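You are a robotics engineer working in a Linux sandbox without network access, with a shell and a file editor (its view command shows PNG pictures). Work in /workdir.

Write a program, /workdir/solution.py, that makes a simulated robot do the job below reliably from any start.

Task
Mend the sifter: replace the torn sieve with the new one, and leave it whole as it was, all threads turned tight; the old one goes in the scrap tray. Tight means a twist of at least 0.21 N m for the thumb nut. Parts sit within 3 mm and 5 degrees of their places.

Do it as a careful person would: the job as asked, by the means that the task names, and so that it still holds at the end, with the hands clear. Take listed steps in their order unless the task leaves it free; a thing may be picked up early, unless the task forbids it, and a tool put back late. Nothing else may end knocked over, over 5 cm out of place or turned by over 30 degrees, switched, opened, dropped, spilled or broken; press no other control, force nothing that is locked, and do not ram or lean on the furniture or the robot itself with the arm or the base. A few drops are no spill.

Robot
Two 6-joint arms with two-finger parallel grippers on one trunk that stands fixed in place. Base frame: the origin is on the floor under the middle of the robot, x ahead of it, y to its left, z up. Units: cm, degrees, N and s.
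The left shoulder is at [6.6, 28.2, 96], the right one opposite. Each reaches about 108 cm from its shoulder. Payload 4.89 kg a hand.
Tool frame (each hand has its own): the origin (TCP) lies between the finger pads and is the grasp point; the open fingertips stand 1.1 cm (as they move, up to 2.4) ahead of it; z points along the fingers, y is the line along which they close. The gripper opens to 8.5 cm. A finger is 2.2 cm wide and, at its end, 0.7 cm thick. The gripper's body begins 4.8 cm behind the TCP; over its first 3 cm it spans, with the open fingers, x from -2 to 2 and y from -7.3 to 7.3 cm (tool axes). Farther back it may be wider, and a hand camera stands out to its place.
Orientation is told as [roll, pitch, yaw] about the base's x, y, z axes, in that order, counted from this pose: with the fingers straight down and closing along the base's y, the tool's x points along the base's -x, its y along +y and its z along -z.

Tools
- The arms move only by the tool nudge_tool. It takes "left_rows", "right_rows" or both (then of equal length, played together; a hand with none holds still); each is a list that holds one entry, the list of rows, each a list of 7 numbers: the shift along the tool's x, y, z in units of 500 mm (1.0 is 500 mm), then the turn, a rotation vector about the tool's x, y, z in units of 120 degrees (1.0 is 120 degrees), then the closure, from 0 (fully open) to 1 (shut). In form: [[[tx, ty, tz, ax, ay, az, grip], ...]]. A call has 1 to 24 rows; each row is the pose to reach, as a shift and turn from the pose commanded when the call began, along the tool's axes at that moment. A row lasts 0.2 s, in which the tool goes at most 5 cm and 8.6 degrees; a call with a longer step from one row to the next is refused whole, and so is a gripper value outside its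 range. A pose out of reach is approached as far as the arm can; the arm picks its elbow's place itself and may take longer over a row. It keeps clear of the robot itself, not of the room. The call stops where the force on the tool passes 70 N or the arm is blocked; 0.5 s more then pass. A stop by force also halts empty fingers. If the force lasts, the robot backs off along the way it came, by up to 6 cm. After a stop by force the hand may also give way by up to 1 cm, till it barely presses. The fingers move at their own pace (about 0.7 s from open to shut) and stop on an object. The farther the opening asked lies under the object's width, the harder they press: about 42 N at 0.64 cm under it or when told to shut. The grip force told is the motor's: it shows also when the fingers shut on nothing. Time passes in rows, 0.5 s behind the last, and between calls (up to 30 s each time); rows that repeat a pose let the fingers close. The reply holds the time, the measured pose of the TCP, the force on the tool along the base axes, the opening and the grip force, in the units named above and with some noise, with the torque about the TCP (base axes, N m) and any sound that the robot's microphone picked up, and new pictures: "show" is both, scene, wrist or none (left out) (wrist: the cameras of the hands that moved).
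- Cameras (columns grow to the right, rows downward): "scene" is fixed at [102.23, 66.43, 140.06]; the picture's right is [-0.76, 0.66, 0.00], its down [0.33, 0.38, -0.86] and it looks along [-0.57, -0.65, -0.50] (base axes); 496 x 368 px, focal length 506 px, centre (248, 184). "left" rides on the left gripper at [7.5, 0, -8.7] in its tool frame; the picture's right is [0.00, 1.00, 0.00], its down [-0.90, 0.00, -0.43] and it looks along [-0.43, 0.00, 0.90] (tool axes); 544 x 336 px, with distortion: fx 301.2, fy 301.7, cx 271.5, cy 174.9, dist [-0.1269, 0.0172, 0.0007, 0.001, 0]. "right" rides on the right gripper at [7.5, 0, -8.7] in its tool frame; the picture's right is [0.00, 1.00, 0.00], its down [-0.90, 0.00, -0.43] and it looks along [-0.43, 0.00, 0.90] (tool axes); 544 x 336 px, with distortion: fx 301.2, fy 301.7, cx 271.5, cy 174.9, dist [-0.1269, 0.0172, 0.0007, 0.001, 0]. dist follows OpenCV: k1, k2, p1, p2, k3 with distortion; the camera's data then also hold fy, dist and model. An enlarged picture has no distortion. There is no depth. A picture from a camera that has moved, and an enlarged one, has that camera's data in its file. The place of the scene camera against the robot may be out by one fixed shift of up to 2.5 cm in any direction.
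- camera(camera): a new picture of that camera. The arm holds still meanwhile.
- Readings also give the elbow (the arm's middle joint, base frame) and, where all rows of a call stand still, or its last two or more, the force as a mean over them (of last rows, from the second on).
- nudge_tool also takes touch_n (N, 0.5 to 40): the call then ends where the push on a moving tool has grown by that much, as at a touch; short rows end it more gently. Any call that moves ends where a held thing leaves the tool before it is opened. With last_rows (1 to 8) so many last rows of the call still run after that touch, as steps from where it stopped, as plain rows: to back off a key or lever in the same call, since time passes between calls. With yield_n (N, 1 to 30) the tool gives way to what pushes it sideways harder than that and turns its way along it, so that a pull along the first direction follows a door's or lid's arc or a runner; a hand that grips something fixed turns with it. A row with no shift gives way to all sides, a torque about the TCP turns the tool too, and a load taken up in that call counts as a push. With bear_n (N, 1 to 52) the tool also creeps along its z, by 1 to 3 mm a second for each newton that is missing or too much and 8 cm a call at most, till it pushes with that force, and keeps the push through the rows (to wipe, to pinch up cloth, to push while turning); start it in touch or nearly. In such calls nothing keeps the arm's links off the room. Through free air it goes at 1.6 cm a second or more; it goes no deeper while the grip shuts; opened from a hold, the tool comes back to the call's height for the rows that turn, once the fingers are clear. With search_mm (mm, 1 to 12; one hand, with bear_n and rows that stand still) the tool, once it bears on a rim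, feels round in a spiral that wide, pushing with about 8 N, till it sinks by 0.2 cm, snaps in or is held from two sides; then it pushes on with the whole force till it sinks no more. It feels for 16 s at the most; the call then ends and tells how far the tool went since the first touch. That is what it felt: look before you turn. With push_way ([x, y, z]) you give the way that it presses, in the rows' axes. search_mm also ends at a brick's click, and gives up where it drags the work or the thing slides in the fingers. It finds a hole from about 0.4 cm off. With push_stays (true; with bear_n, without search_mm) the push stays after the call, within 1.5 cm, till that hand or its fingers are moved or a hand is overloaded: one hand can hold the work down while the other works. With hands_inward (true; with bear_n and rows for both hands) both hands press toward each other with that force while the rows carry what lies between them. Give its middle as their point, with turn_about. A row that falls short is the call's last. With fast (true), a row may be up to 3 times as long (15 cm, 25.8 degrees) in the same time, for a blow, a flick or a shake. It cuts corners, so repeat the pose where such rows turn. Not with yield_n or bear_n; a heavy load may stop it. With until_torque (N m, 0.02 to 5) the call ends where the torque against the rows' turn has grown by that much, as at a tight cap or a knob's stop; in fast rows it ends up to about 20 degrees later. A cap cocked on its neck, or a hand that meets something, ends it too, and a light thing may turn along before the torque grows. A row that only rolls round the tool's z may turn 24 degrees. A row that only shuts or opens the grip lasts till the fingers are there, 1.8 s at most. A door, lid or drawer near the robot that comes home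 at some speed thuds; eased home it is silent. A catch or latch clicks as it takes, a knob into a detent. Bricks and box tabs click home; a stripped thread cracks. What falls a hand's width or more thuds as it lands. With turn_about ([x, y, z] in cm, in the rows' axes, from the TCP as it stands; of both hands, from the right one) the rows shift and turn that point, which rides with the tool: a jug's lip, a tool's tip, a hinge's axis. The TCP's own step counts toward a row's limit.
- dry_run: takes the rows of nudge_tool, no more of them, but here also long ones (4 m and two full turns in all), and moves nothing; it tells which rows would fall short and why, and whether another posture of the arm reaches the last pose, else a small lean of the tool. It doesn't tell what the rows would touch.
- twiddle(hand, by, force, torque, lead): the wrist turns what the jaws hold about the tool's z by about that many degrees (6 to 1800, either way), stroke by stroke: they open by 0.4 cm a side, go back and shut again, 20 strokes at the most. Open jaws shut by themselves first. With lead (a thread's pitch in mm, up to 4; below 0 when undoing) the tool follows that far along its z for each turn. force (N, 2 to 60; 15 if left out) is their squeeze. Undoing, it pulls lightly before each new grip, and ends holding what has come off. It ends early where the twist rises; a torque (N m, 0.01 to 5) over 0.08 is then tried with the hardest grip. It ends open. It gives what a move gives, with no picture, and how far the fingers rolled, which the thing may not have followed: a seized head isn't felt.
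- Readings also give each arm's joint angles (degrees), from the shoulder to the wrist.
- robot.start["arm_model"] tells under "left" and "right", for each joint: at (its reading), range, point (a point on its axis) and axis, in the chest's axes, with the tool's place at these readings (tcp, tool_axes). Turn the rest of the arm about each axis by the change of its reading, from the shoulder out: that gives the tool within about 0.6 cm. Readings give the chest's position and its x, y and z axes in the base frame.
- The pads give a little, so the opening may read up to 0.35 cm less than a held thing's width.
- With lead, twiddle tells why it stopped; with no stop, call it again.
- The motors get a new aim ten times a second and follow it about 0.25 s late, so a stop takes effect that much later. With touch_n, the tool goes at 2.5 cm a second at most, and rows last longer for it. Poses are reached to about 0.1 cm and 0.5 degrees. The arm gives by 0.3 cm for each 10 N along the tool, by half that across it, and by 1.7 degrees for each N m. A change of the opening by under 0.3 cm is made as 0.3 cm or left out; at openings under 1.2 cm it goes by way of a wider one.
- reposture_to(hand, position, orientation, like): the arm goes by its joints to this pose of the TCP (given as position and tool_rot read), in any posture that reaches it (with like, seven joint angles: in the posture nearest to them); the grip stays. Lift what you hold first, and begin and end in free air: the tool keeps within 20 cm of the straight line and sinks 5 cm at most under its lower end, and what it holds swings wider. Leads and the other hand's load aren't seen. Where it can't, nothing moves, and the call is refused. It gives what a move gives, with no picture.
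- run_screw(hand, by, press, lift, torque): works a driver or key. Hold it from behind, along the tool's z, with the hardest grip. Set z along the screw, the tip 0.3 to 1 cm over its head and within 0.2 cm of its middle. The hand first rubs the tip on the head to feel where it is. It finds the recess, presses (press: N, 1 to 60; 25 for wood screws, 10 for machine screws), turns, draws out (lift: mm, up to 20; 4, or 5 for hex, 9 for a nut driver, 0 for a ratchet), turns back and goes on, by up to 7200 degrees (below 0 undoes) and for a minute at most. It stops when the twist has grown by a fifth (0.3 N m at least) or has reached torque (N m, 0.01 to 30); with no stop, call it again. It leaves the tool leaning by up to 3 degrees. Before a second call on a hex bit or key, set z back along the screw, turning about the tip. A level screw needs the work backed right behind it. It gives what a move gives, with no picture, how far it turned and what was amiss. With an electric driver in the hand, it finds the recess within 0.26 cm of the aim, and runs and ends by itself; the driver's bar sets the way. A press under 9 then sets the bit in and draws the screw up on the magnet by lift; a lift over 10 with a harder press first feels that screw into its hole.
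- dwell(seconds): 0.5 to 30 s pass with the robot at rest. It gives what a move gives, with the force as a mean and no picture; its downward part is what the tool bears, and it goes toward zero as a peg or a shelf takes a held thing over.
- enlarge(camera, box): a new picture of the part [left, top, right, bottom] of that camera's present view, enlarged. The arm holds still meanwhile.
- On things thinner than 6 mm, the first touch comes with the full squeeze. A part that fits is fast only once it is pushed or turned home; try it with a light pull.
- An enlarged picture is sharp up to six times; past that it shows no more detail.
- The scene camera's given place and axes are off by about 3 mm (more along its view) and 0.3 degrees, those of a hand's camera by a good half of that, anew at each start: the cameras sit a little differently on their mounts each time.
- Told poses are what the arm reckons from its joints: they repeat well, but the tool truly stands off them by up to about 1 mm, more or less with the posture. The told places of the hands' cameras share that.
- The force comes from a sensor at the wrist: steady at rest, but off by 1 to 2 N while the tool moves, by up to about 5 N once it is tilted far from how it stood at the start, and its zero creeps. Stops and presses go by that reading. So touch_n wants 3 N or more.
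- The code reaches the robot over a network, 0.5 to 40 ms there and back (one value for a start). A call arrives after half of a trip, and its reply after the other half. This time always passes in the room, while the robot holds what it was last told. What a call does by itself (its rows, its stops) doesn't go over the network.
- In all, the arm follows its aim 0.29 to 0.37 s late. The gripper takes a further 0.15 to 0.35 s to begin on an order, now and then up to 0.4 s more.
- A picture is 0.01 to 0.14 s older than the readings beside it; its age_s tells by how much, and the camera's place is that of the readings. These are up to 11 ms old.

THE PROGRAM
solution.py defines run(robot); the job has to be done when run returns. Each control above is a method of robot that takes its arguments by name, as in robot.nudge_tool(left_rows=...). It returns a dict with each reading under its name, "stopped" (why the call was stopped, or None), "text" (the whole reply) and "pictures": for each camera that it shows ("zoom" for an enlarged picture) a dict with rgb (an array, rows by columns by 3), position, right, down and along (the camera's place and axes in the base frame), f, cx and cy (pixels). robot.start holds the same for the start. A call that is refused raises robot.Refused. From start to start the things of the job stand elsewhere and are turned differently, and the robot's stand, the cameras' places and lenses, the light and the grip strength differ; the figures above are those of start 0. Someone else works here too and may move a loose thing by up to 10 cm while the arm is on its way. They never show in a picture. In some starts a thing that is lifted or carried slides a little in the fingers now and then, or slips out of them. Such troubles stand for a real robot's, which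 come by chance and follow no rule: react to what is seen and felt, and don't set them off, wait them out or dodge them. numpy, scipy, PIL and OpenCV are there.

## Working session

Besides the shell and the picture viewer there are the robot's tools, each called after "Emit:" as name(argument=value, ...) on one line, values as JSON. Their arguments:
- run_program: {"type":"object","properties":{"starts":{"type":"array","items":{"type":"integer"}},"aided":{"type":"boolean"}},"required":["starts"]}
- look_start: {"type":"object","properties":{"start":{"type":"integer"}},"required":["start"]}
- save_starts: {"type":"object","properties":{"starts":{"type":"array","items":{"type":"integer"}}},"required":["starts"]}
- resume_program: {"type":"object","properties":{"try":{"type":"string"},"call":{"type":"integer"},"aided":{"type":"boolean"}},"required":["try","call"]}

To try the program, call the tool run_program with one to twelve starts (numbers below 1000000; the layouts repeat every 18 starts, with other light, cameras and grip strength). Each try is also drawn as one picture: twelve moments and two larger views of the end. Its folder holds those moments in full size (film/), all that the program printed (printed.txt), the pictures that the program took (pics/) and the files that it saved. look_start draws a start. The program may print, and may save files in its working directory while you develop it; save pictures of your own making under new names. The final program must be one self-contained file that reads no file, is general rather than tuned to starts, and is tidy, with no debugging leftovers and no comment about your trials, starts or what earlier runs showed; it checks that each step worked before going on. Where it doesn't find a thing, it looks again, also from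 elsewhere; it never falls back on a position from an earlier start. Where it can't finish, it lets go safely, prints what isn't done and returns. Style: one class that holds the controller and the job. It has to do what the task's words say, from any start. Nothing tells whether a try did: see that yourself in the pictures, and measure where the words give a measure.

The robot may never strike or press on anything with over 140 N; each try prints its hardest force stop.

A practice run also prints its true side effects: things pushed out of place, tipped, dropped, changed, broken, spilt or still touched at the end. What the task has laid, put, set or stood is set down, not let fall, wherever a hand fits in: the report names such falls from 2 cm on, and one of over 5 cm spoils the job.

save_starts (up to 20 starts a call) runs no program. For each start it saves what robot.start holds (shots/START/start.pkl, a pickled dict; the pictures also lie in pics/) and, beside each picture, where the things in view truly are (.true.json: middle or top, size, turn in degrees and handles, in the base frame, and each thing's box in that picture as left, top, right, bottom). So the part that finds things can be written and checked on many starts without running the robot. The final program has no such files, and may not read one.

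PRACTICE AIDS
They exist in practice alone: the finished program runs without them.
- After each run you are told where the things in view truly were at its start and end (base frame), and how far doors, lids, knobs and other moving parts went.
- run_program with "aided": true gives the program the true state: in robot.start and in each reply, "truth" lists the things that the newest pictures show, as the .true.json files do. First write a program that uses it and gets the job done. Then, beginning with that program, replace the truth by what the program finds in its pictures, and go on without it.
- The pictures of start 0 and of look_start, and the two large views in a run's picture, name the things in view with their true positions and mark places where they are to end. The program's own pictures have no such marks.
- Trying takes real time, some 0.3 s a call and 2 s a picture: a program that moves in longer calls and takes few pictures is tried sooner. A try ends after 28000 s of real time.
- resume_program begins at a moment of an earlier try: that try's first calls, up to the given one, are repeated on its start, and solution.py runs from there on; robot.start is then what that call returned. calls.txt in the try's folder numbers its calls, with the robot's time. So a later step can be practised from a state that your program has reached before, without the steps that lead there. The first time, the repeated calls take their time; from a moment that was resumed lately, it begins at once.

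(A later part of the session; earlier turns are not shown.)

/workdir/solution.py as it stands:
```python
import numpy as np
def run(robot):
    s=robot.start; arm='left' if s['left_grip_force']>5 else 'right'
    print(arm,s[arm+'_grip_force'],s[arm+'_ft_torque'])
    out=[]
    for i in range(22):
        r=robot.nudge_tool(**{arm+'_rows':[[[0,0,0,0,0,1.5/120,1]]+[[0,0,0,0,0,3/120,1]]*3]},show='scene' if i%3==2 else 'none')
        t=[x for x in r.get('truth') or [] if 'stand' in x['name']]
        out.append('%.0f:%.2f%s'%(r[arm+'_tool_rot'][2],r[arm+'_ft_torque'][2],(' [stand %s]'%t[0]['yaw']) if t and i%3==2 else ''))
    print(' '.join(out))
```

```bash
cd /workdir; cat /tmp/x_torque.py; cat runs/047_start3027/printed.txt | cut -c1-700; cat runs/047_start3027/log.txt 2>/dev/null | grep -v detect | tail -5 | cut -c1-200; echo ------; tail -32 runs/010_start0/solution.py; cat runs/010_start0/printed.txt | cut -c1-200 | tail -42
```

```text
def run(robot):
    m = _restore(robot, '/workdir/runs/037_start3027/ck435.pkl')
    m.arm = m.arms[0]; m.arm.opening = 0.0; m.held = None
    def yaw():
        m.robot.camera(camera='scene')
        return [(x['yaw'], x['centre'][:2]) for x in m.robot.truth if x['name'] == 'sifter stand']
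    for press in (0.0, 0.3, 0.3):
        m._follow([m._pose(z=-press) @ m._hand()], hold=3)
        _bi.print('press', press, m._reading('mean force'), yaw())
        out = []
        for k in range(12):
            m._play([m._pose(yaw=-2)] * 3)
            out.append('%.0f:%.2f' % (m._values(m._hand())[5], m._reading('ft_torque')[2]))
        _bi.print(' '.join(out), m._reading('mean force'), yaw())
press 0.0 [1.77, 1.05, -0.53] [(-21.0, [55.9, 9.1])]
133:0.22 131:0.26 129:0.36 127:0.30 126:0.38 124:0.46 122:0.44 119:0.23 117:0.28 115:0.24 113:0.25 111:0.25 [-5.6, 1.82, 0.33] [(-29.0, [56.1, 10.2])]
press 0.3 [-6.46, 2.41, 6.75] [(-29.0, [56.1, 10.2])]
109:0.27 107:0.33 105:0.35 103:0.26 101:0.28 99:0.28 97:0.26 95:0.28 93:0.27 91:0.21 89:0.19 87:0.27 [-7.63, -1.0, 6.0] [(-30.0, [56.2, 10.5])]
press 0.3 [-8.24, -1.31, 10.1] [(-30.0, [56.2, 10.4])]
85:0.28 83:0.29 81:0.35 79:0.40 77:0.35 76:0.46 73:0.38 72:0.52 69:0.35 67:0.45 66:0.48 64:0.39 [-7.19, 2.03, 8.42] [(-40.0, [56.8, 11.9])]
------
        cv2.imwrite(name+'.png',pic['rgb'][:,:,::-1])
    def pic(s,cam,name):
        o=s.call('camera',camera=cam); p=o['pictures'][cam]; s.save(name,p,o); return p
    def zoom(s,cam,box,name):
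        o=s.call('enlarge',camera=cam,box=[int(b) for b in box]); p=o['pictures']['zoom']; s.save(name,p,o); return p
    def look(s,h,target,dist,yaw,tilt=0):
        R=down(yaw,tilt)
        al=R@np.array([-.43,0,.9027]); c=np.array(target)-al*dist
        return s.move(h,c-R@np.array([7.5,0,-8.7]),R)
def tr(b,names):
    o=b.call('camera',camera='scene')
    print('   TRUE',[(t['name'],t.get('centre'),t['yaw'],t.get('tilt')) for t in o['truth'] if any(n in t['name'] for n in names)])
    return o['truth']
def head(o): print('   ',[l for l in o['text'].split('\n') if not l.startswith(('right_','chest','left_j','left_e'))])
def run(robot):
    b=B(robot); h='left'; b.grip[h]=1; b.cmd[h]=(np.array([51.82,24.4,101.8]),down(-0.1))
    soft=1-2.6/8.5
    b.g(h,soft); b.roll(h,-160,ang=24); b.show(h,'rolled'); tr(b,['nut','stand'])
    b.move(h,[51.82,24.42,99.3],step=1); b.show(h,'over'); tr(b,['nut','stand'])
    b.move(h,[51.82,24.42,97.9],step=.1,touch_n=3);b.show(h,'touch'); tr(b,['nut','stand']); b.move(h,b.cmd[h][0]-[0,0,.05]); b.show(h,'press')
    for k in range(8):
        if k:
            b.g(h,.56); b.roll(h,-320,ang=24); b.g(h,soft)
        o=b.roll(h,320,-.111,ang=24 if k<5 else 14,until_torque=.12); b.show(h,'stroke'); tr(b,['nut','stand'])
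        if k==0:
            p=b.cmd[h][0].copy(); b.move(h,p+[0,0,.3]); b.show(h,'  pull'); b.move(h,p+[0,0,.05])
        if o['stopped']: head(o); break
    b.g(h,.56); b.roll(h,-120,ang=24); b.g(h,1); b.show(h,'regrip')
    for i in range(12):
        o=b.roll(h,7); tq=[o[h+'_ft_torque'][2]]+[b.call('dwell',seconds=.5)[h+'_ft_torque'][2] for _ in range(2)]; b.show(h,str(tq)); 
        if i%2: tr(b,['nut','stand'])
        if 'crack' in o['text']: head(o); break
rolled t 97.8 [51.89, 24.42, 101.77] 159.8 err [ 0.07  0.02 -0.03] [ 0.1 -0.1 -0.1] F [-0.3, -0.9, -0.7] T [0.12, -0.03, -0.01] w 2.93 22.0 j 165.0  
   TRUE [('sifter stand', [55.7, 17.4, 86.0], -61.0, 0), ('thumb nut', [51.8, 24.4, 99.8], 23.0, 0), ('thumb nut', [59.5, 10.4, 95.9], -61.0, 0)]
over t 99.1 [51.87, 24.44, 99.34] 159.9 err [0.05 0.02 0.04] [ 0.1 -0.1  0. ] F [-0.2, -1.3, 0.2] T [0.19, -0.02, -0.01] w 2.93 22.1 j 165.0  
   TRUE [('sifter stand', [55.7, 17.4, 86.0], -61.0, 0), ('thumb nut', [51.8, 24.4, 97.4], 23.0, 0), ('thumb nut', [59.5, 10.4, 95.9], -61.0, 0)]
touch t 101.5 [51.85, 24.45, 98.62] 159.9 err [0.03 0.03 0.  ] [ 0.1 -0.1  0. ] F [-0.9, -0.7, 1.0] T [0.12, -0.09, 0.02] w 2.93 22.3 j 165.0 stopped in row 9 (left hand): the force on the tool change
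   TRUE [('sifter stand', [55.6, 17.4, 86.0], -61.0, 0), ('thumb nut', [51.8, 24.4, 96.7], 23.0, 0), ('thumb nut', [59.5, 10.4, 95.9], -61.0, 0)]
press t 102.4 [51.85, 24.45, 98.62] 159.9 err [0.03 0.03 0.05] [ 0.1 -0.1  0. ] F [-1.0, -0.9, 1.1] T [0.12, -0.09, 0.01] w 2.93 21.6 j 165.0  
stroke t 106.0 [51.84, 24.46, 98.49] -159.8 err [0.02 0.04 0.03] [ 0.  -0.1  0.3] F [0.1, -0.2, 0.2] T [0.17, 0.16, 0.03] w 2.93 21.8 j -154.7  
   TRUE [('sifter stand', [55.6, 17.4, 86.0], -61.0, 0), ('thumb nut', [51.8, 24.4, 96.6], 64.0, 0), ('thumb nut', [59.5, 10.4, 95.9], -61.0, 0)]
  pull t 107.0 [51.83, 24.46, 98.49] -159.9 err [ 0.01  0.04 -0.27] [-0.1 -0.1  0.2] F [0.8, -1.6, -8.5] T [0.18, 0.1, -0.01] w 2.93 22.7 j -154.8  
stroke t 118.3 [51.85, 24.44, 98.38] -159.9 err [ 0.03  0.02 -0.02] [ 0.2 -0.2  0.2] F [-0.2, -0.4, 0.6] T [0.06, -0.02, 0.03] w 2.95 20.3 j -154.7  
   TRUE [('sifter stand', [55.6, 17.4, 86.0], -61.0, 0), ('thumb nut', [51.8, 24.4, 96.5], 104.0, 0), ('thumb nut', [59.5, 10.4, 95.9], -61.0, 0)]
stroke t 128.8 [51.85, 24.47, 98.3] -160.1 err [0.03 0.05 0.01] [-0.2 -0.2 -0. ] F [-0.4, -0.6, 0.4] T [0.07, -0.02, 0.05] w 3.0 20.4 j -155.1  
   TRUE [('sifter stand', [55.6, 17.4, 86.0], -61.0, 0), ('thumb nut', [51.8, 24.4, 96.4], 144.0, 0), ('thumb nut', [59.5, 10.4, 95.9], -61.0, 0)]
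stroke t 139.2 [51.86, 24.44, 98.2] -159.9 err [0.04 0.02 0.02] [0.  0.  0.2] F [-0.5, -1.0, 0.0] T [0.11, -0.06, 0.04] w 2.93 20.2 j -154.8  
   TRUE [('sifter stand', [55.6, 17.4, 86.0], -61.0, 0), ('thumb nut', [51.8, 24.4, 96.2], -176.0, 0), ('thumb nut', [59.5, 10.4, 95.9], -61.0, 0)]
stroke t 149.5 [51.86, 24.44, 98.1] -159.8 err [0.04 0.02 0.04] [0.  0.  0.3] F [0.0, -1.1, 0.4] T [0.11, 0.02, 0.03] w 2.95 19.1 j -154.7  
   TRUE [('sifter stand', [55.6, 17.4, 86.0], -61.0, 0), ('thumb nut', [51.8, 24.5, 96.1], -136.0, 0), ('thumb nut', [59.5, 10.4, 95.9], -61.0, 0)]
stroke t 161.2 [51.86, 24.47, 98.01] -160.1 err [0.04 0.05 0.06] [-0.1 -0.3 -0. ] F [-0.6, -0.3, 0.9] T [0.01, -0.07, 0.01] w 3.0 19.7 j -155.1  
   TRUE [('sifter stand', [55.6, 17.4, 86.0], -61.0, 0), ('thumb nut', [51.8, 24.5, 96.0], -96.0, 0), ('thumb nut', [59.5, 10.4, 95.9], -61.0, 0)]
stroke t 171.7 [51.85, 24.44, 97.92] -59.0 err [0.03 0.02 0.04] [-0.1 -0.2  0. ] F [-0.2, -1.2, 0.4] T [0.19, -0.02, -0.1] w 2.88 20.5 j -53.9 stopped in row 18 (left hand): the torque grew by the amo
   TRUE [('sifter stand', [55.6, 17.4, 86.0], -61.0, 0), ('thumb nut', [51.8, 24.4, 95.9], 46.0, 0), ('thumb nut', [59.5, 10.4, 95.9], -61.0, 0)]
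    ['time: 171.7', 'left_position: [51.85, 24.44, 97.92]', 'left_tool_rot: [0.1, -0.2, -59.0]', 'left_contact_force: [-0.2, -1.2, 0.4]', 'left_ft_torque: [0.19, -0.02, -0.1]', 'left_grip_width: 2.88'
regrip t 176.5 [51.82, 24.44, 97.91] 63.0 err [0.   0.02 0.03] [-0.1 -0.5  2. ] F [-1.0, -0.6, -0.1] T [0.1, 0.03, 0.03] w 2.88 41.6 j 68.0  
[0.2, 0.1, 0.09] t 179.4 [51.82, 24.45, 97.91] 55.9 err [0.   0.03 0.03] [-0.3 -0.4  1.9] F [-0.1, -0.9, -0.6] T [0.11, -0.08, 0.09] w 2.88 41.0 j 60.9  
[0.32, 0.11, 0.06] t 182.5 [51.83, 24.45, 97.91] 48.9 err [0.01 0.03 0.03] [-0.3 -0.3  1.9] F [1.5, -2.3, -0.1] T [0.29, -0.05, 0.06] w 2.88 41.9 j 53.9  
   TRUE [('sifter stand', [55.6, 17.4, 86.0], -61.0, 0), ('thumb nut', [51.8, 24.5, 95.9], 34.0, 0), ('thumb nut', [59.5, 10.4, 95.9], -61.0, 0)]
[0.44, 0.14, 0.13] t 185.4 [51.83, 24.45, 97.91] 42.1 err [0.01 0.03 0.03] [-0.2 -0.3  2.1] F [0.0, -1.4, 0.2] T [0.01, -0.22, 0.13] w 2.88 41.6 j 47.1  
[0.52, 0.34, 0.1] t 188.4 [51.83, 24.45, 97.9] 35.0 err [0.01 0.03 0.02] [-0.2 -0.3  2. ] F [1.0, -1.0, 0.4] T [0.47, 0.1, 0.1] w 2.93 41.7 j 40.0  
   TRUE [('sifter stand', [55.6, 17.4, 86.0], -61.0, 0), ('thumb nut', [51.8, 24.5, 95.9], 22.0, 0), ('thumb nut', [59.5, 10.4, 95.9], -61.0, 0)]
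[0.62, 0.27, 0.17] t 191.3 [51.84, 24.45, 97.89] 28.2 err [0.02 0.03 0.01] [-0.1 -0.2  2.2] F [0.1, -1.1, 0.3] T [0.47, 0.07, 0.17] w 2.93 41.9 j 33.3  
[0.56, 0.22, 0.24] t 194.3 [51.85, 24.46, 97.88] 21.0 err [0.03 0.04 0.  ] [-0.1 -0.1  2. ] F [-1.1, -1.4, 0.2] T [-0.13, -0.19, 0.24] w 2.95 42.3 j 26.1  
   TRUE [('sifter stand', [55.6, 17.4, 86.0], -61.0, 0), ('thumb nut', [51.8, 24.5, 95.9], 14.0, 0), ('thumb nut', [59.5, 10.4, 95.9], -61.0, 0)]
[0.25, 0.23, 0.21] t 198.2 [51.85, 24.49, 97.82] 14.1 err [ 0.03  0.07 -0.06] [-0.1 -0.2  2.1] F [-0.3, -0.3, -3.2] T [-0.03, -0.16, 0.21] w 3.0 41.6 j 19.2  
[0.29, 0.25, 0.12] t 201.2 [51.87, 24.49, 97.79] 7.3 err [ 0.05  0.07 -0.09] [ 0.1 -0.1  2.3] F [0.2, 0.0, -3.2] T [0.12, 0.0, 0.12] w 2.95 42.1 j 12.5  
   TRUE [('sifter stand', [55.7, 17.4, 86.0], -62.0, 0), ('thumb nut', [51.9, 24.5, 96.0], 13.0, 0), ('thumb nut', [59.5, 10.4, 95.9], -62.0, 0)]
[0.24, 0.16, 0.12] t 204.1 [51.87, 24.47, 97.8] 0.2 err [ 0.05  0.05 -0.08] [ 0.1 -0.2  2.2] F [-0.3, -0.6, -3.1] T [0.08, -0.1, 0.12] w 2.93 42.0 j 5.4  
[0.53, 0.22, 0.15] t 207.1 [51.87, 24.48, 97.83] -6.8 err [ 0.05  0.06 -0.05] [ 0.2 -0.4  2.2] F [3.7, -1.9, -3.0] T [0.42, 0.04, 0.15] w 2.93 41.8 j -1.5  
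   TRUE [('sifter stand', [55.7, 17.3, 86.1], -64.0, 1), ('thumb nut', [52.0, 24.4, 96.0], 11.0, 1), ('thumb nut', [59.1, 10.1, 96.0], -64.0, 1)]
[0.37, 0.3, 0.32] t 210.1 [51.83, 24.51, 97.79] -13.5 err [ 0.01  0.09 -0.09] [-0.  -0.1  2.5] F [1.7, -0.5, -5.4] T [0.15, -0.07, 0.32] w 2.93 41.6 j -8.4  
[0.58, 0.38, 0.35] t 213.0 [51.86, 24.45, 97.82] -20.7 err [ 0.04  0.03 -0.06] [ 0.2 -0.2  2.3] F [0.9, 0.3, -2.6] T [-0.08, -0.19, 0.35] w 2.93 41.9 j -15.5  
   TRUE [('sifter stand', [54.2, 16.6, 86.0], -75.0, 1), ('thumb nut', [52.0, 24.3, 96.0], -2.0, 1), ('thumb nut', [56.1, 8.9, 96.0], -75.0, 1)]
```

```bash
cd /workdir && ls && wc -l src/*.py && cat src/0_head.py src/1_job.py src/2_threads.py
```

```text
dev
lg.sh
mk.sh
mont.py
pics
runs
shots
solution.py
src
start0
summ.py
  113 src/0_head.py
  140 src/1_job.py
  122 src/2_threads.py
  155 src/3_handling.py
  243 src/4_finding.py
  227 src/5_planning.py
   70 src/6_motion.py
  253 src/7_vision.py
  111 src/8_geom.py
 1434 total
"""Mend the sifter: take it apart, scrap the torn sieve and rebuild it with the new one.

Lengths are in cm and angles in degrees. Poses are 4 x 4 matrices in the base frame. A part's
origin is the middle of its top. A hand's origin is its TCP, with z from the fingers up to the
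wrist, y along the closing line and x away from the camera. A grip is the hand's pose in the
frame of the part. One arm works at a time while the other waits at its side.
"""
import itertools
import math
from types import SimpleNamespace

import cv2
import numpy as np
from numpy.linalg import inv, norm
from scipy.optimize import least_squares
from scipy.spatial.transform import Rotation

# The robot.
TOOL_AXES = np.diag([-1.0, 1.0, -1.0, 1.0])
UPPER_ARM, FOREARM, ARM_OFFSET, WRIST_LINK, HAND_LENGTH = 42.5, 39.2, 13.3, 10.0, 24.2
WRIST_RANGE = 168.0
EASY_REACH = 86.0
FULL_OPENING = 8.5
FINGERTIP, FINGER_WIDTH = 2.5, 2.2
PINCH = 1.8

# The sifter, and the table that it stands on.
TABLE = 76.0
ROD_OFFSET = 8.0
ROD_TOP = TABLE + 20.0
NUT_TOP = TABLE + 20.7
BAR_TOP = TABLE + 19.1
LID_TOP = TABLE + 17.7
TOP_RIM = TABLE + 15.3
SIEVE_STEP = 3.2
TRAY_FLOOR = TABLE + 0.4
THREAD_PITCH = 0.125
THREAD_TURNS = 6.2
MOUTH = NUT_TOP + THREAD_TURNS * THREAD_PITCH
SEAT_TORQUE, SLIP_TORQUE, FULL_TORQUE = 0.12, 0.26, 0.34

# The ways that a dropped nut may lie, each a quarter turn on from the one before.
NUT_LIES = ("nut", "nut on edge", "upturned nut")

# The red, green and blue of the fingers, by which each camera's colour cast is judged.
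FINGER_COLOUR = (1.08, 1.0, 0.97)

# Colours as lowest and highest hue, saturation and value.
GREY = ((-180, 0.0, 0.1), (180, 0.25, 1.0))
DULL = ((-180, 0.0, 0.2), (180, 0.45, 1.0))
PALE = ((15, 0.1, 0.45), (65, 0.6, 1.0))
RED = ((-25, 0.25, 0.2), (14, 1.0, 1.0))
WOOD = ((15, 0.3, 0.12), (45, 0.9, 1.0))

# The share of a thing's outline that a picture has to bear out.
GLIMPSED, CLEARLY_SEEN, BEYOND_DOUBT, FULLY_SEEN = 0.55, 0.65, 0.76, 0.82

# How far a picture of a held part may be out, along and about the part's axes.
LARGEST_BIAS = (0.4, 0.4, 0.5, 2.5, 2.5, 2.5)

# The rolls and pitches from which a thing that may lie askew is fitted.
TILTS = ((0, 0), (15, 0), (-15, 0), (0, 15), (0, -15))

# How far round the sifter, and round where it fell, a thing may lie propped up on another.
HEAP_REACH = 10

# The map of the table: its corner and its size, in cells of 1 cm.
MAP_CORNER, MAP_SIZE = (10, -90), (120, 180)


class SifterMender:
    """Controls both arms and does the job.

    A step that is worth another go raises InterruptedError; RuntimeError ends the job.
    """

    def __init__(self, robot):
        self.robot = robot
        self.state = robot.start
        self.shapes = self._make_shapes()
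        self.arms = [self._make_arm("left", 1), self._make_arm("right", -1)]
        self.arm = self.arms[1]
        self.held = self.grip = self.bias = None
        self.stand = self.table_room = None
        self.snags, self.knocks = [], 0

        def thing(name, shape, top=None, x=0.0, mounted=True):
            seat = None if top is None else self._pose(x=x, z=top)
            lies = [self.shapes[lie] for lie in (NUT_LIES if shape == "nut" else [shape])]
            return SimpleNamespace(name=name, shape=lies[0], lies=lies, seat=seat, misses=0,
                                   mounted=mounted, lost=False, pose=None, spot=None)

        self.nuts = [thing("first nut", "nut", NUT_TOP, -ROD_OFFSET),
                     thing("second nut", "nut", NUT_TOP, ROD_OFFSET)]
        self.bar = thing("clamp bar", "bar", BAR_TOP)
        self.lid = thing("lid", "lid", LID_TOP)
        self.upper = thing("upper sieve", "sieve", TOP_RIM)
        self.torn = thing("torn sieve", "torn sieve", TOP_RIM - SIEVE_STEP)
        self.lower = thing("lower sieve", "sieve", TOP_RIM - 2 * SIEVE_STEP)
        self.new = thing("new sieve", "sieve", TOP_RIM - SIEVE_STEP, mounted=False)
        self.tray = thing("scrap tray", "tray", mounted=False)
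        self.things = [*self.nuts, self.bar, self.lid, self.upper, self.torn, self.new,
                       self.lower, self.tray]

    def _make_arm(self, name, side):
        start, chest = self.state, np.array(self.state["chest axes"]).T
        hand = self._pose(*start[f"{name}_position"], *start[f"{name}_tool_rot"])
        base = start["chest position"] + chest @ start["arm_model"][name]["point"][0]
        return SimpleNamespace(
            name=name, side=side, base=base, opening=FULL_OPENING, lens=start["pictures"][name],
            mount=inv(hand) @ self._camera_pose(start["pictures"][name]), correction=None,
            gains=None, home=self._pose(*base + (36, 6 * side, 24)))

    # ---- The job

    def run(self):
        covers = [self.bar, self.lid, self.upper]
        steps = [("find the sifter, the new sieve and the tray", self._survey)]
        steps += [(f"unscrew the {nut.name}", self._unscrew, nut) for nut in self.nuts]
        steps += [(f"take off the {part.name}", self._park, part) for part in covers]
        steps += [("put the torn sieve in the tray", self._scrap)]
        steps += [(f"put on the {part.name}", self._mount, part)
                  for part in (self.new, *covers[::-1])]
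        steps += [(f"screw the {nut.name} tight", self._screw_on, nut) for nut in self.nuts]
        try:
            while steps:
                self._attempt(*steps[0])
                print("Done:", steps.pop(0)[0])
        except (RuntimeError, InterruptedError, self.robot.Refused) as error:
            print(f"Giving up: {error}. Not done:", "; ".join(step[0] for step in steps))
        self._withdraw()

    def _attempt(self, title, step, *arguments):
        """Do a step, going on from wherever a mishap has left the part."""
        for attempt in range(1, 16):
            try:
                for thing in self.things:
                    if thing.lost:
                        self._search(thing)
                if self.held and attempt % 4 == 0:
                    self._park(self.held)
                return step(*arguments)
            except InterruptedError as error:
                if self.knocks > 1:
                    raise RuntimeError("the arm keeps running into something") from error
                print(f"Trying again to {title}: {error}")
        raise RuntimeError(f"could not {title}")

    def _withdraw(self):
        """Set down whatever is still held and take the hand clear."""
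        for action in (lambda: self._park(self.held), self._release):
            try:
                if self.held:
                    action()
            except (RuntimeError, InterruptedError, self.robot.Refused) as error:
                print("While letting go:", error)
        try:
            self._travel(self.arm.home)
        except (InterruptedError, self.robot.Refused) as error:
            print("While withdrawing:", error)

    def _survey(self):
        """Find the things of the job, map the bare table and set aside a spot for each part."""
        wanted = [(self.nuts[0].shape, NUT_TOP)]
        wanted += [(thing.shape, TABLE + thing.shape.height) for thing in (self.new, self.tray)]
        views, found = [], [[], [], []]
        for arm in self.arms:
            self._use(arm)
            for view in self._sweep():
                views.append(view)
                for sightings, (shape, z) in zip(found, wanted):
                    sightings += self._detect(view, shape, self._centre_of(view, z), 35)
            stand = self._pair(found[0], found[0])
            if stand is not None and all(found):
                break
        else:
            raise InterruptedError("something is not in sight")
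        self._set_stand(stand)
        self.new.pose, self.tray.pose = (max(seen, key=lambda s: s[1])[0] for seen in found[1:])
        self._map_table(views)
        if not self._plan(self.torn, self._tray_places(), self._choices(self.torn)):
            self._reserve(self.torn, self.arms)
        for nut in self.nuts:
            self._reserve(nut, [self._plan_turning(nut).arm])
        for part in (self.bar, self.upper, self.lid):
            self._reserve(part, [self._nearest_arm(part)])

    def _park(self, part):
        """Set a part down on its spot on the table."""
        if part.spot is None:
            self._reserve(part, [self.arm if self.held else self._nearest_arm(part)])
        spot = self._at_height(part.spot, TABLE + part.shape.height)
        places = self._turns(spot, part.lies[0].period)
        self._fetch(part, places, self._choices(part), relay=False)
        score, place = self._easiest(self.arm, part, self.grip, places)
        if score == -math.inf or self._set_down(place) > 1.0:
            self._block(part)
            raise InterruptedError(f"the spot for the {part.name} is not free")
        self._release()
        self._confirm(part, place, 1.5)

    def _scrap(self):
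        torn, tray = self.torn, self.tray
        self._fetch(torn, self._tray_places(), self._choices(torn))
        self._sight(tray, 5.0)
        score, place = self._easiest(self.arm, torn, self.grip, self._tray_places())
        if score == -math.inf or self._set_down(place) > 0.8:
            raise InterruptedError("the sieve does not reach the floor of the tray")
        self._release()
        torn.spot = None
        self._confirm(torn, place, 1.5)

    def _tray_places(self):
        return self._turns(self._at_height(self.tray.pose, TRAY_FLOOR + self.torn.shape.height), 0)

    def _mount(self, part):
        """Nest a sieve or the lid in the sieve below, or pass the bar over the rods."""
        self._fetch(part, [self.stand @ part.seat], self._choices(part, exact=True))
        self._travel(self._hover(self.stand @ part.seat @ self.grip))
        if part is self.bar:
            self._sight_stand()
            place, lead_in = self.stand @ part.seat, ROD_TOP - LID_TOP
        else:
            below = self._top_part()
            self._sight(below)
            place, lead_in = self._at_height(below.pose, part.seat[2, 3]), 0.7
        aim = self._pose(x=(0.0, 0.15, -0.15)[part.misses % 3])
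        if self._set_down(place @ aim, lead_in) > 0.48:
            part.misses += 1
            raise InterruptedError(f"the {part.name} does not go home")
        self._release()
        self._confirm(part, place, 0.3)
        part.mounted, part.spot = True, None

    def _unscrew(self, nut):
        if nut.mounted:
            work = self._plan_turning(nut)
            self._surround(nut, work, work.low)
            self._run_off(nut, work)
        self._park(nut)

    def _screw_on(self, nut):
        work = self._plan_turning(nut)
        if nut.mounted:
            self._surround(nut, work, work.high)
        else:
            self._start_thread(nut, work)
        tight = self._run_on(nut, work)
        self._release()
        if not tight:
            self._unscrew(nut)
            raise InterruptedError(f"the {nut.name} does not tighten on the bar")

    # ---- Threads

    def _surround(self, nut, work, yaw):
        """Bring the open fingers round a nut on its rod."""
        self._use(work.arm)
        for _ in range(3):
            nut.pose = self._with_yaw(nut.pose, yaw)
            if self._reach_for(nut, work.grip):
                return
        raise InterruptedError(f"the {nut.name} keeps moving")

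    def _start_thread(self, nut, work):
        """Set a nut on its rod and give it the first turn."""
        if nut.shape is not nut.lies[0]:
            self._tip_over(nut)
            raise InterruptedError(f"the {nut.name} had to be turned over")
        place = self._with_yaw(self._at_height(self.stand @ nut.seat, MOUTH), work.high)
        self._fetch(nut, [place], [(work.arm, work.grip)])
        self._travel(self._hover(place @ self.grip))
        rod = self._inspect(*self._rod_mark(nut))
        if rod is None:
            self._sight_stand()
            raise InterruptedError("the stand has moved")
        place[:2, 3] = rod[:2, 3]
        unloaded = self._weigh()
        if abs(self._set_down(place)) > 0.45:
            raise InterruptedError(f"the {nut.name} does not rest on its rod")
        nut.pose = place
        self._turn(nut, work, -work.span, 14)
        if not self._is_caught(unloaded):
            raise InterruptedError(f"the {nut.name} has not caught the thread")
        self.held, nut.mounted, nut.spot = None, True, None

    def _run_off(self, nut, work):
        """Undo a nut stroke by stroke, until from its last turn it comes away with a light pull."""
        unloaded = self._weigh()
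        self._close_on(nut, 0.0)
        for _ in range(math.ceil((THREAD_TURNS + 2) * 360 / work.span)):
            self._turn(nut, work, work.span)
            if nut.pose[2, 3] > MOUTH - THREAD_PITCH and not self._is_caught(unloaded):
                self._take(nut, work.grip)
                return self._lift()
            self._regrip(nut, work, work.low, nut.shape.squeeze)
        self._release()
        raise InterruptedError(f"the {nut.name} does not come off")

    def _run_on(self, nut, work):
        """Run a nut down its thread, slowly over the last turn. Tells if it is tight on the bar."""
        while (to_go := (nut.pose[2, 3] - NUT_TOP) / THREAD_PITCH * 360) > -720:
            self._regrip(nut, work, work.high, nut.shape.squeeze)
            angle, rate = (min(work.span, to_go - 200), 23) if to_go > 260 else (work.span, 6)
            if (self._turn(nut, work, -angle, rate, until_torque=SEAT_TORQUE)
                    and all(self._tighten(nut, work) for _ in range(2))):
                return nut.pose[2, 3] < NUT_TOP + 0.28
        return False

    def _tighten(self, nut, work):
        """Twist a nut slowly with a new, hard grip. Tells if it is tight.

        It is if it stands the full torque, or most of it while the fingers slip round.
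        """
        self._regrip(nut, work, min(self._yaw_within(work) + 60, work.high), 0.0)
        preload = np.clip(self._reading("ft_torque")[2], -0.15, 0.05)
        stopped = self._turn(nut, work, -47, 2, until_torque=float(FULL_TORQUE - preload))
        return stopped or self._reading("ft_torque")[2] > SLIP_TORQUE

    def _turn(self, nut, work, angle, rate=23, loaded=True, **options):
        """Turn the hand about a nut's axis. Tells if the twist stopped it.

        With the nut in the fingers, the hand follows the thread and applies the trim.
        """
        grip = self.grip if self.held else work.grip
        if not np.allclose(grip[:2, 2:], 0):
            rate = min(rate, 8)
        hand, lead = self._hand(), loaded * THREAD_PITCH / 360
        trim = loaded * work.trim @ hand[:3, :3] / work.span
        stopped = self._play(
            [self._pose(*trim * abs(a)) @ inv(grip) @ self._pose(z=lead * a, yaw=a) @ grip
             for a in np.linspace(0, angle, int(abs(angle) // rate) + 2)[1:]], **options)
        if stopped and "torque" not in stopped:
            self._release()
            raise InterruptedError(stopped)
        sign, change = math.copysign(1, angle), self._values(self._hand()) - self._values(hand)
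        nut.pose = self._pose(z=lead * sign * ((sign * change[5] + 15) % 360 - 15)) @ nut.pose
        return bool(stopped)

    def _regrip(self, nut, work, yaw, opening):
        """Take a new grip on a nut on its rod, at another yaw.

        The stand slides easily, so what the last stroke has dragged it by is trimmed off the next.
        """
        self._set_opening(nut.shape.width + 1.3)
        self._turn(nut, work, yaw - self._yaw_within(work), loaded=False)
        seen = self._observe(nut.shape, nut.pose, 0.7)
        if seen is not None:
            drift = seen[:3, 3] - nut.pose[:3, 3]
            work.trim = (work.trim - 0.7 * drift).clip(-0.4, 0.4)
            self._set_stand(self._pose(*drift) @ self.stand)
            nut.pose = seen
        self._follow([self._with_yaw(nut.pose, yaw) @ work.grip])
        self._close_on(nut, opening)

    def _yaw_within(self, work):
        middle = (work.low + work.high) / 2
        return middle + self._wrap(self._values(self._hand())[5] - middle)

    def _is_caught(self, unloaded):
        """Whether the thread holds the gripped nut against a light pull. A free nut rises."""
        start = self._hand()[2, 3]
        for _ in range(8):
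            self._follow([self._pose(z=0.15) @ self._hand()], hold=3)
            if self._reading("mean force")[2] < unloaded - 3.0:
                break
            if self._hand()[2, 3] > start + 0.5:
                return False
        return True

    def _weigh(self):
        """The upward force that the wrist reads at rest."""
        self._play([np.eye(4)] * 3)
        return self._reading("mean force")[2]
```

```bash
cd /workdir && cat src/6_motion.py && cat mk.sh && cat dev/trace.py && cat /tmp/x_torque.py
```

```text
    # ---- Motion

    def _use(self, arm):
        if arm is not self.arm:
            self._travel(self.arm.home)
            self.arm = arm

    def _travel(self, goal, opening=None):
        """Go to a pose over everything on the way, turning the way that the wrist allows."""
        hand = self._hand()
        start, end = self._values(hand), self._values(goal)
        first, last = self._posture(self.arm, hand), self._posture(self.arm, goal)
        turn = last.twist - first.twist + last.heading - first.heading
        end[5] = start[5] + turn + self._wrap(end[5] - start[5] - turn)
        step = 3.0 if self.held else 4.5
        count = math.ceil(max(norm((end - start)[:3]) / step, norm((end - start)[3:]) / 7.5, 1))
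        path = [self._within_reach(self._pose(*values), 0.15)
                for values in np.linspace(start, end, count + 1)]
        if path[0][2, 3] > start[2] + 1.0:
            self._follow(path[:1], step, hold=0)
        if opening and not self.held:
            self.arm.opening = opening
        if stopped := self._follow([*path[1:], goal], step, hold=2):
            raise InterruptedError(stopped)

    def _follow(self, path, step=4.0, hold=1, **options):
        """Go straight from the measured pose through the given ones. Returns why it stopped."""
        hand, poses = self._hand(), []
        for start, end in itertools.pairwise([hand, *path]):
            shift = (end - start)[:3, 3]
            turn = Rotation.from_matrix(start[:3, :3].T @ end[:3, :3]).as_rotvec()
            count = math.ceil(max(norm(shift) / step, math.degrees(norm(turn)) / 8) - 0.02)
            for share in np.linspace(0, 1, max(count, 1) + 1)[1:]:
                pose = self._pose(*shift * share) @ start
                pose[:3, :3] = start[:3, :3] @ Rotation.from_rotvec(turn * share).as_matrix()
                poses.append(inv(hand) @ pose)
        return self._play(poses + poses[-1:] * hold, **options)

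    def _set_opening(self, opening):
        self.arm.opening = opening
        self._play([np.eye(4)] * 2)

    def _play(self, poses, **options):
        """Move through poses given in the hand's own frame. Returns why it stopped, if it did."""
        origin, closure = np.eye(4), 1 - self.arm.opening / FULL_OPENING
        for first in range(0, len(poses), 24):
            rows, turn = [], np.zeros(3)
            for pose in poses[first:first + 24]:
                local = TOOL_AXES @ inv(origin) @ pose @ TOOL_AXES
                last, turn = turn, Rotation.from_matrix(local[:3, :3]).as_rotvec(degrees=True)
                if norm(turn - last) > 180:
                    turn *= 1 - 360 / norm(turn)
                rows.append(np.r_[local[:3, 3] / 50, turn / 120, closure].round(7).tolist())
            origin = pose
            self.state = self.robot.nudge_tool(**{f"{self.arm.name}_rows": [rows]}, **options)
            if self.held and not self._grips(self.held):
                part, self.held = self.held, None
                part.pose, part.mounted, part.lost = self._hand(), False, True
                raise InterruptedError(f"the {part.name} has slipped out of the fingers")
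            if self.state["stopped"]:
                self.knocks += "passed its limit" in self.state["stopped"]
                break
        return self.state["stopped"]

    def _reading(self, name):
        return self.state[f"{self.arm.name}_{name}"]

    def _hand(self):
        return self._pose(*self._reading("position"), *self._reading("tool_rot"))

#!/bin/sh
cd /workdir; cat src/*.py > solution.py; [ "$1" = dev ] && cat dev/trace.py $2 >> solution.py; python -c "import ast;ast.parse(open('solution.py').read())"; wc -l solution.py


# ======== dev tracer ========
import pickle as _pk, time as _tm, traceback as _tb
import builtins as _bi
def print(*a):
    with open('log.txt', 'a') as f: _bi.print(*a, file=f)
    if not str(a[0]).startswith((' ', 'Done', 'Trying')): _bi.print(str(a[0])[:600].split('Not done')[0])
_N = [0]; _D = [0]; _TR = {}
def _f(m, a):
    if isinstance(a, np.ndarray) and a.shape == (4, 4):
        v = m._values(a); return '<%.2f %.2f %.2f|%.1f %.1f %.1f>' % tuple(v)
    if isinstance(a, SimpleNamespace):
        if hasattr(a, 'name'): return a.name
        if hasattr(a, 'edges'): return [k for k, v in m.shapes.items() if v is a][0]
        if hasattr(a, 'low'): return '%s[%.0f,%.0f]' % (a.arm.name, a.low, a.high)
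        return 'view%s' % getattr(a, 'n', '')
    if isinstance(a, (list, tuple)): return '(' + ','.join(_f(m, b) for b in a[:3]) + ')'
    if isinstance(a, (float, np.floating)): return '%.2f' % a
    return str(a)[:70]
def _wrapm(name, extra=None):
    old = getattr(SifterMender, name)
    def new(m, *a, **k):
        r = old(m, *a, **k)
        print('  %6.1f c%d %s(%s) -> %s %s' % (m.state['time'], m.robot.calls, name[1:], ' '.join(_f(m, b) for b in a), _f(m, r), extra(m) if extra else ''))
        return r
    setattr(SifterMender, name, new)
def _st(m):
    return '%s F%s T%s w%.2f/%.0f' % (_f(m, m._hand()), m._reading('contact_force'), m._reading('ft_torque')[2], m._reading('grip_width'), m._reading('grip_force'))
for _n in ('_close_on', '_turn', '_lower', '_set_down', '_lift', '_is_caught', '_regrip'): _wrapm(_n, _st)
_wrapm('_detect'); _wrapm('_release', _st); _wrapm('_confirm'); _wrapm('_set_stand'); _wrapm('_tip_over')
_wrapm('_reserve', lambda m: [_f(m, t.spot) for t in m.things if t.spot is not None][-9:] if 0 else '')
_wrapm('_calibrate', lambda m: np.round(m._values(m.arm.correction), 3))
_og = SifterMender._gauge
def _gauge(m, resting=False):
    g = m.grip; fits = []; of = m._fit
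    m._fit = lambda *a, **k: (fits.append(of(*a, **k)), fits[-1])[1]
    ok = _og(m, resting); del m._fit
    print('  %6.1f GAUGE %s %s q%.2f/%.2f w%.2f v%d %s' % (m.state['time'], m.held.name, _f(m, g @ inv(m.grip)), fits[0][1], max(f[1] for f in fits), m._reading('grip_width'), _N[0] - 1, 'bias' + _f(m, m.bias) if resting else ''))
    return ok
SifterMender._gauge = _gauge
_op = SifterMender._picture
def _picture(m, points=None, hide_held=True):
    v = _op(m, points, hide_held); v.n = _N[0]; _N[0] += 1
    _pk.dump(dict(pic=m.robot.pic, gains=m.arm.gains, pose=v.pose, free=v.free, hand=m._hand(), arm=m.arm.name, cal=m.arm.correction is not None, held=m.held and m.held.name, grip=m.grip, width=m._reading('grip_width'), truth=m.robot.truth), open('v%03d.pkl' % v.n, 'wb'))
    return v
SifterMender._picture = _picture
_od = SifterMender._detect
def _detect(m, view, shape, near, reach, askew=False):
    r = _od(m, view, shape, near, reach, askew)
    _TR.setdefault('det', []).append((view.n, _f(m, shape), near, reach, r)); _pk.dump(_TR, open('trace.pkl', 'wb'))
    return r
SifterMender._detect = _detect
_oa = SifterMender._attempt
def _attempt(m, title, *a):
    d = {k: v for k, v in vars(m).items() if k != 'robot'}
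    _pk.dump(d, open('ck%d.pkl' % m.robot.calls, 'wb')); print('  CK', m.robot.calls, title)
    return _oa(m, title, *a)
SifterMender._attempt = _attempt
def _restore(robot, path):
    m = SifterMender.__new__(SifterMender); d = _pk.load(open(path, 'rb')); vars(m).update(d)
    m.robot = _R(robot); m.robot.calls = int(path.split('ck')[-1][:-4]); m.state = {**m.state, **robot.start}
    old, m.shapes = m.shapes, m._make_shapes()
    m.bias = np.eye(4); m.snags = []
    for a in m.arms: a.gains = getattr(a, 'gains', np.ones(3))
    for t in m.things:
        k = [k for k, v in old.items() if v is t.shape][0]; t.shape = m.shapes[k]; t.lost = False; t.misses = 0
        t.lies = [m.shapes[n] for n in (NUT_LIES if 'nut' in k else [k])]
    return m
def _tru(m, *names):
    return ' '.join('%s(%s y%d t%d)' % (x['name'].split()[0][:5], ' '.join(map(str, x['centre'])), x['yaw'], x['tilt']) for x in _TR['truth'][-1][2] if 'centre' in x and any(n in x['name'] for n in names))
class _R:
    def __init__(s, r): s.r = r; s.start = r.start; s.Refused = r.Refused; s.calls = 0; s.truth = None
    def __getattr__(s, n):
        def call(**k):
            o = getattr(s.r, n)(**k); s.calls += 1
            if o.get('pictures'): s.pic = list(o['pictures'].values())[0]; s.truth = o.get('truth')
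            if o.get('truth'): _TR.setdefault('truth', []).append((s.calls, {k: v for k, v in o.items() if k.endswith(('_position', '_tool_rot', 'contact_force', 'ft_torque', 'grip_width')) or k == 'time'}, o['truth']))
            odd = [l for l in o['text'].split('\n') if not l.startswith(('right_', 'left_', 'chest', 'time', 'left joints', 'right joints')) and 'as was asked' not in l and 'amount asked' not in l]
            if odd and n == 'nudge_tool': print('      c%d NOTE' % s.calls, [l[:200] for l in odd])
            return o
        return call
_os = SifterMender._search
def _search(m, t):
    k = {'cla': 'clamp', 'lid': 'sieve lid', 'tor': 'torn', 'upp': 'red', 'new': 'new', 'scr': 'tray'}.get(t.name[:3], 'nut'); t0 = _tm.time(); n0 = _N[0]
    try: _os(m, t)
    finally: print('  FOUND' if not t.lost else '  NOTFOUND', t.name, _f(m, t.shape), _f(m, t.pose), 'views %d-%d' % (n0, _N[0] - 1), '%.0fs' % (_tm.time() - t0), _tru(m, k) if 'truth' in _TR else '')
SifterMender._search = _search
def run(robot):
    m = SifterMender(_R(robot))
    try: m.run()
    except Exception: print(_tb.format_exc())
    _TR.update(room=m.table_room); _pk.dump(_TR, open('trace.pkl', 'wb'))


def run(robot):
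    m = _restore(robot, '/workdir/runs/037_start3027/ck435.pkl')
    m.arm = m.arms[0]; m.arm.opening = 0.0; m.held = None
    def yaw():
        m.robot.camera(camera='scene')
        return [(x['yaw'], x['centre'][:2]) for x in m.robot.truth if x['name'] == 'sifter stand']
    for press in (0.0, 0.3, 0.3):
        m._follow([m._pose(z=-press) @ m._hand()], hold=3)
        _bi.print('press', press, m._reading('mean force'), yaw())
        out = []
        for k in range(12):
            m._play([m._pose(yaw=-2)] * 3)
            out.append('%.0f:%.2f' % (m._values(m._hand())[5], m._reading('ft_torque')[2]))
        _bi.print(' '.join(out), m._reading('mean force'), yaw())
```

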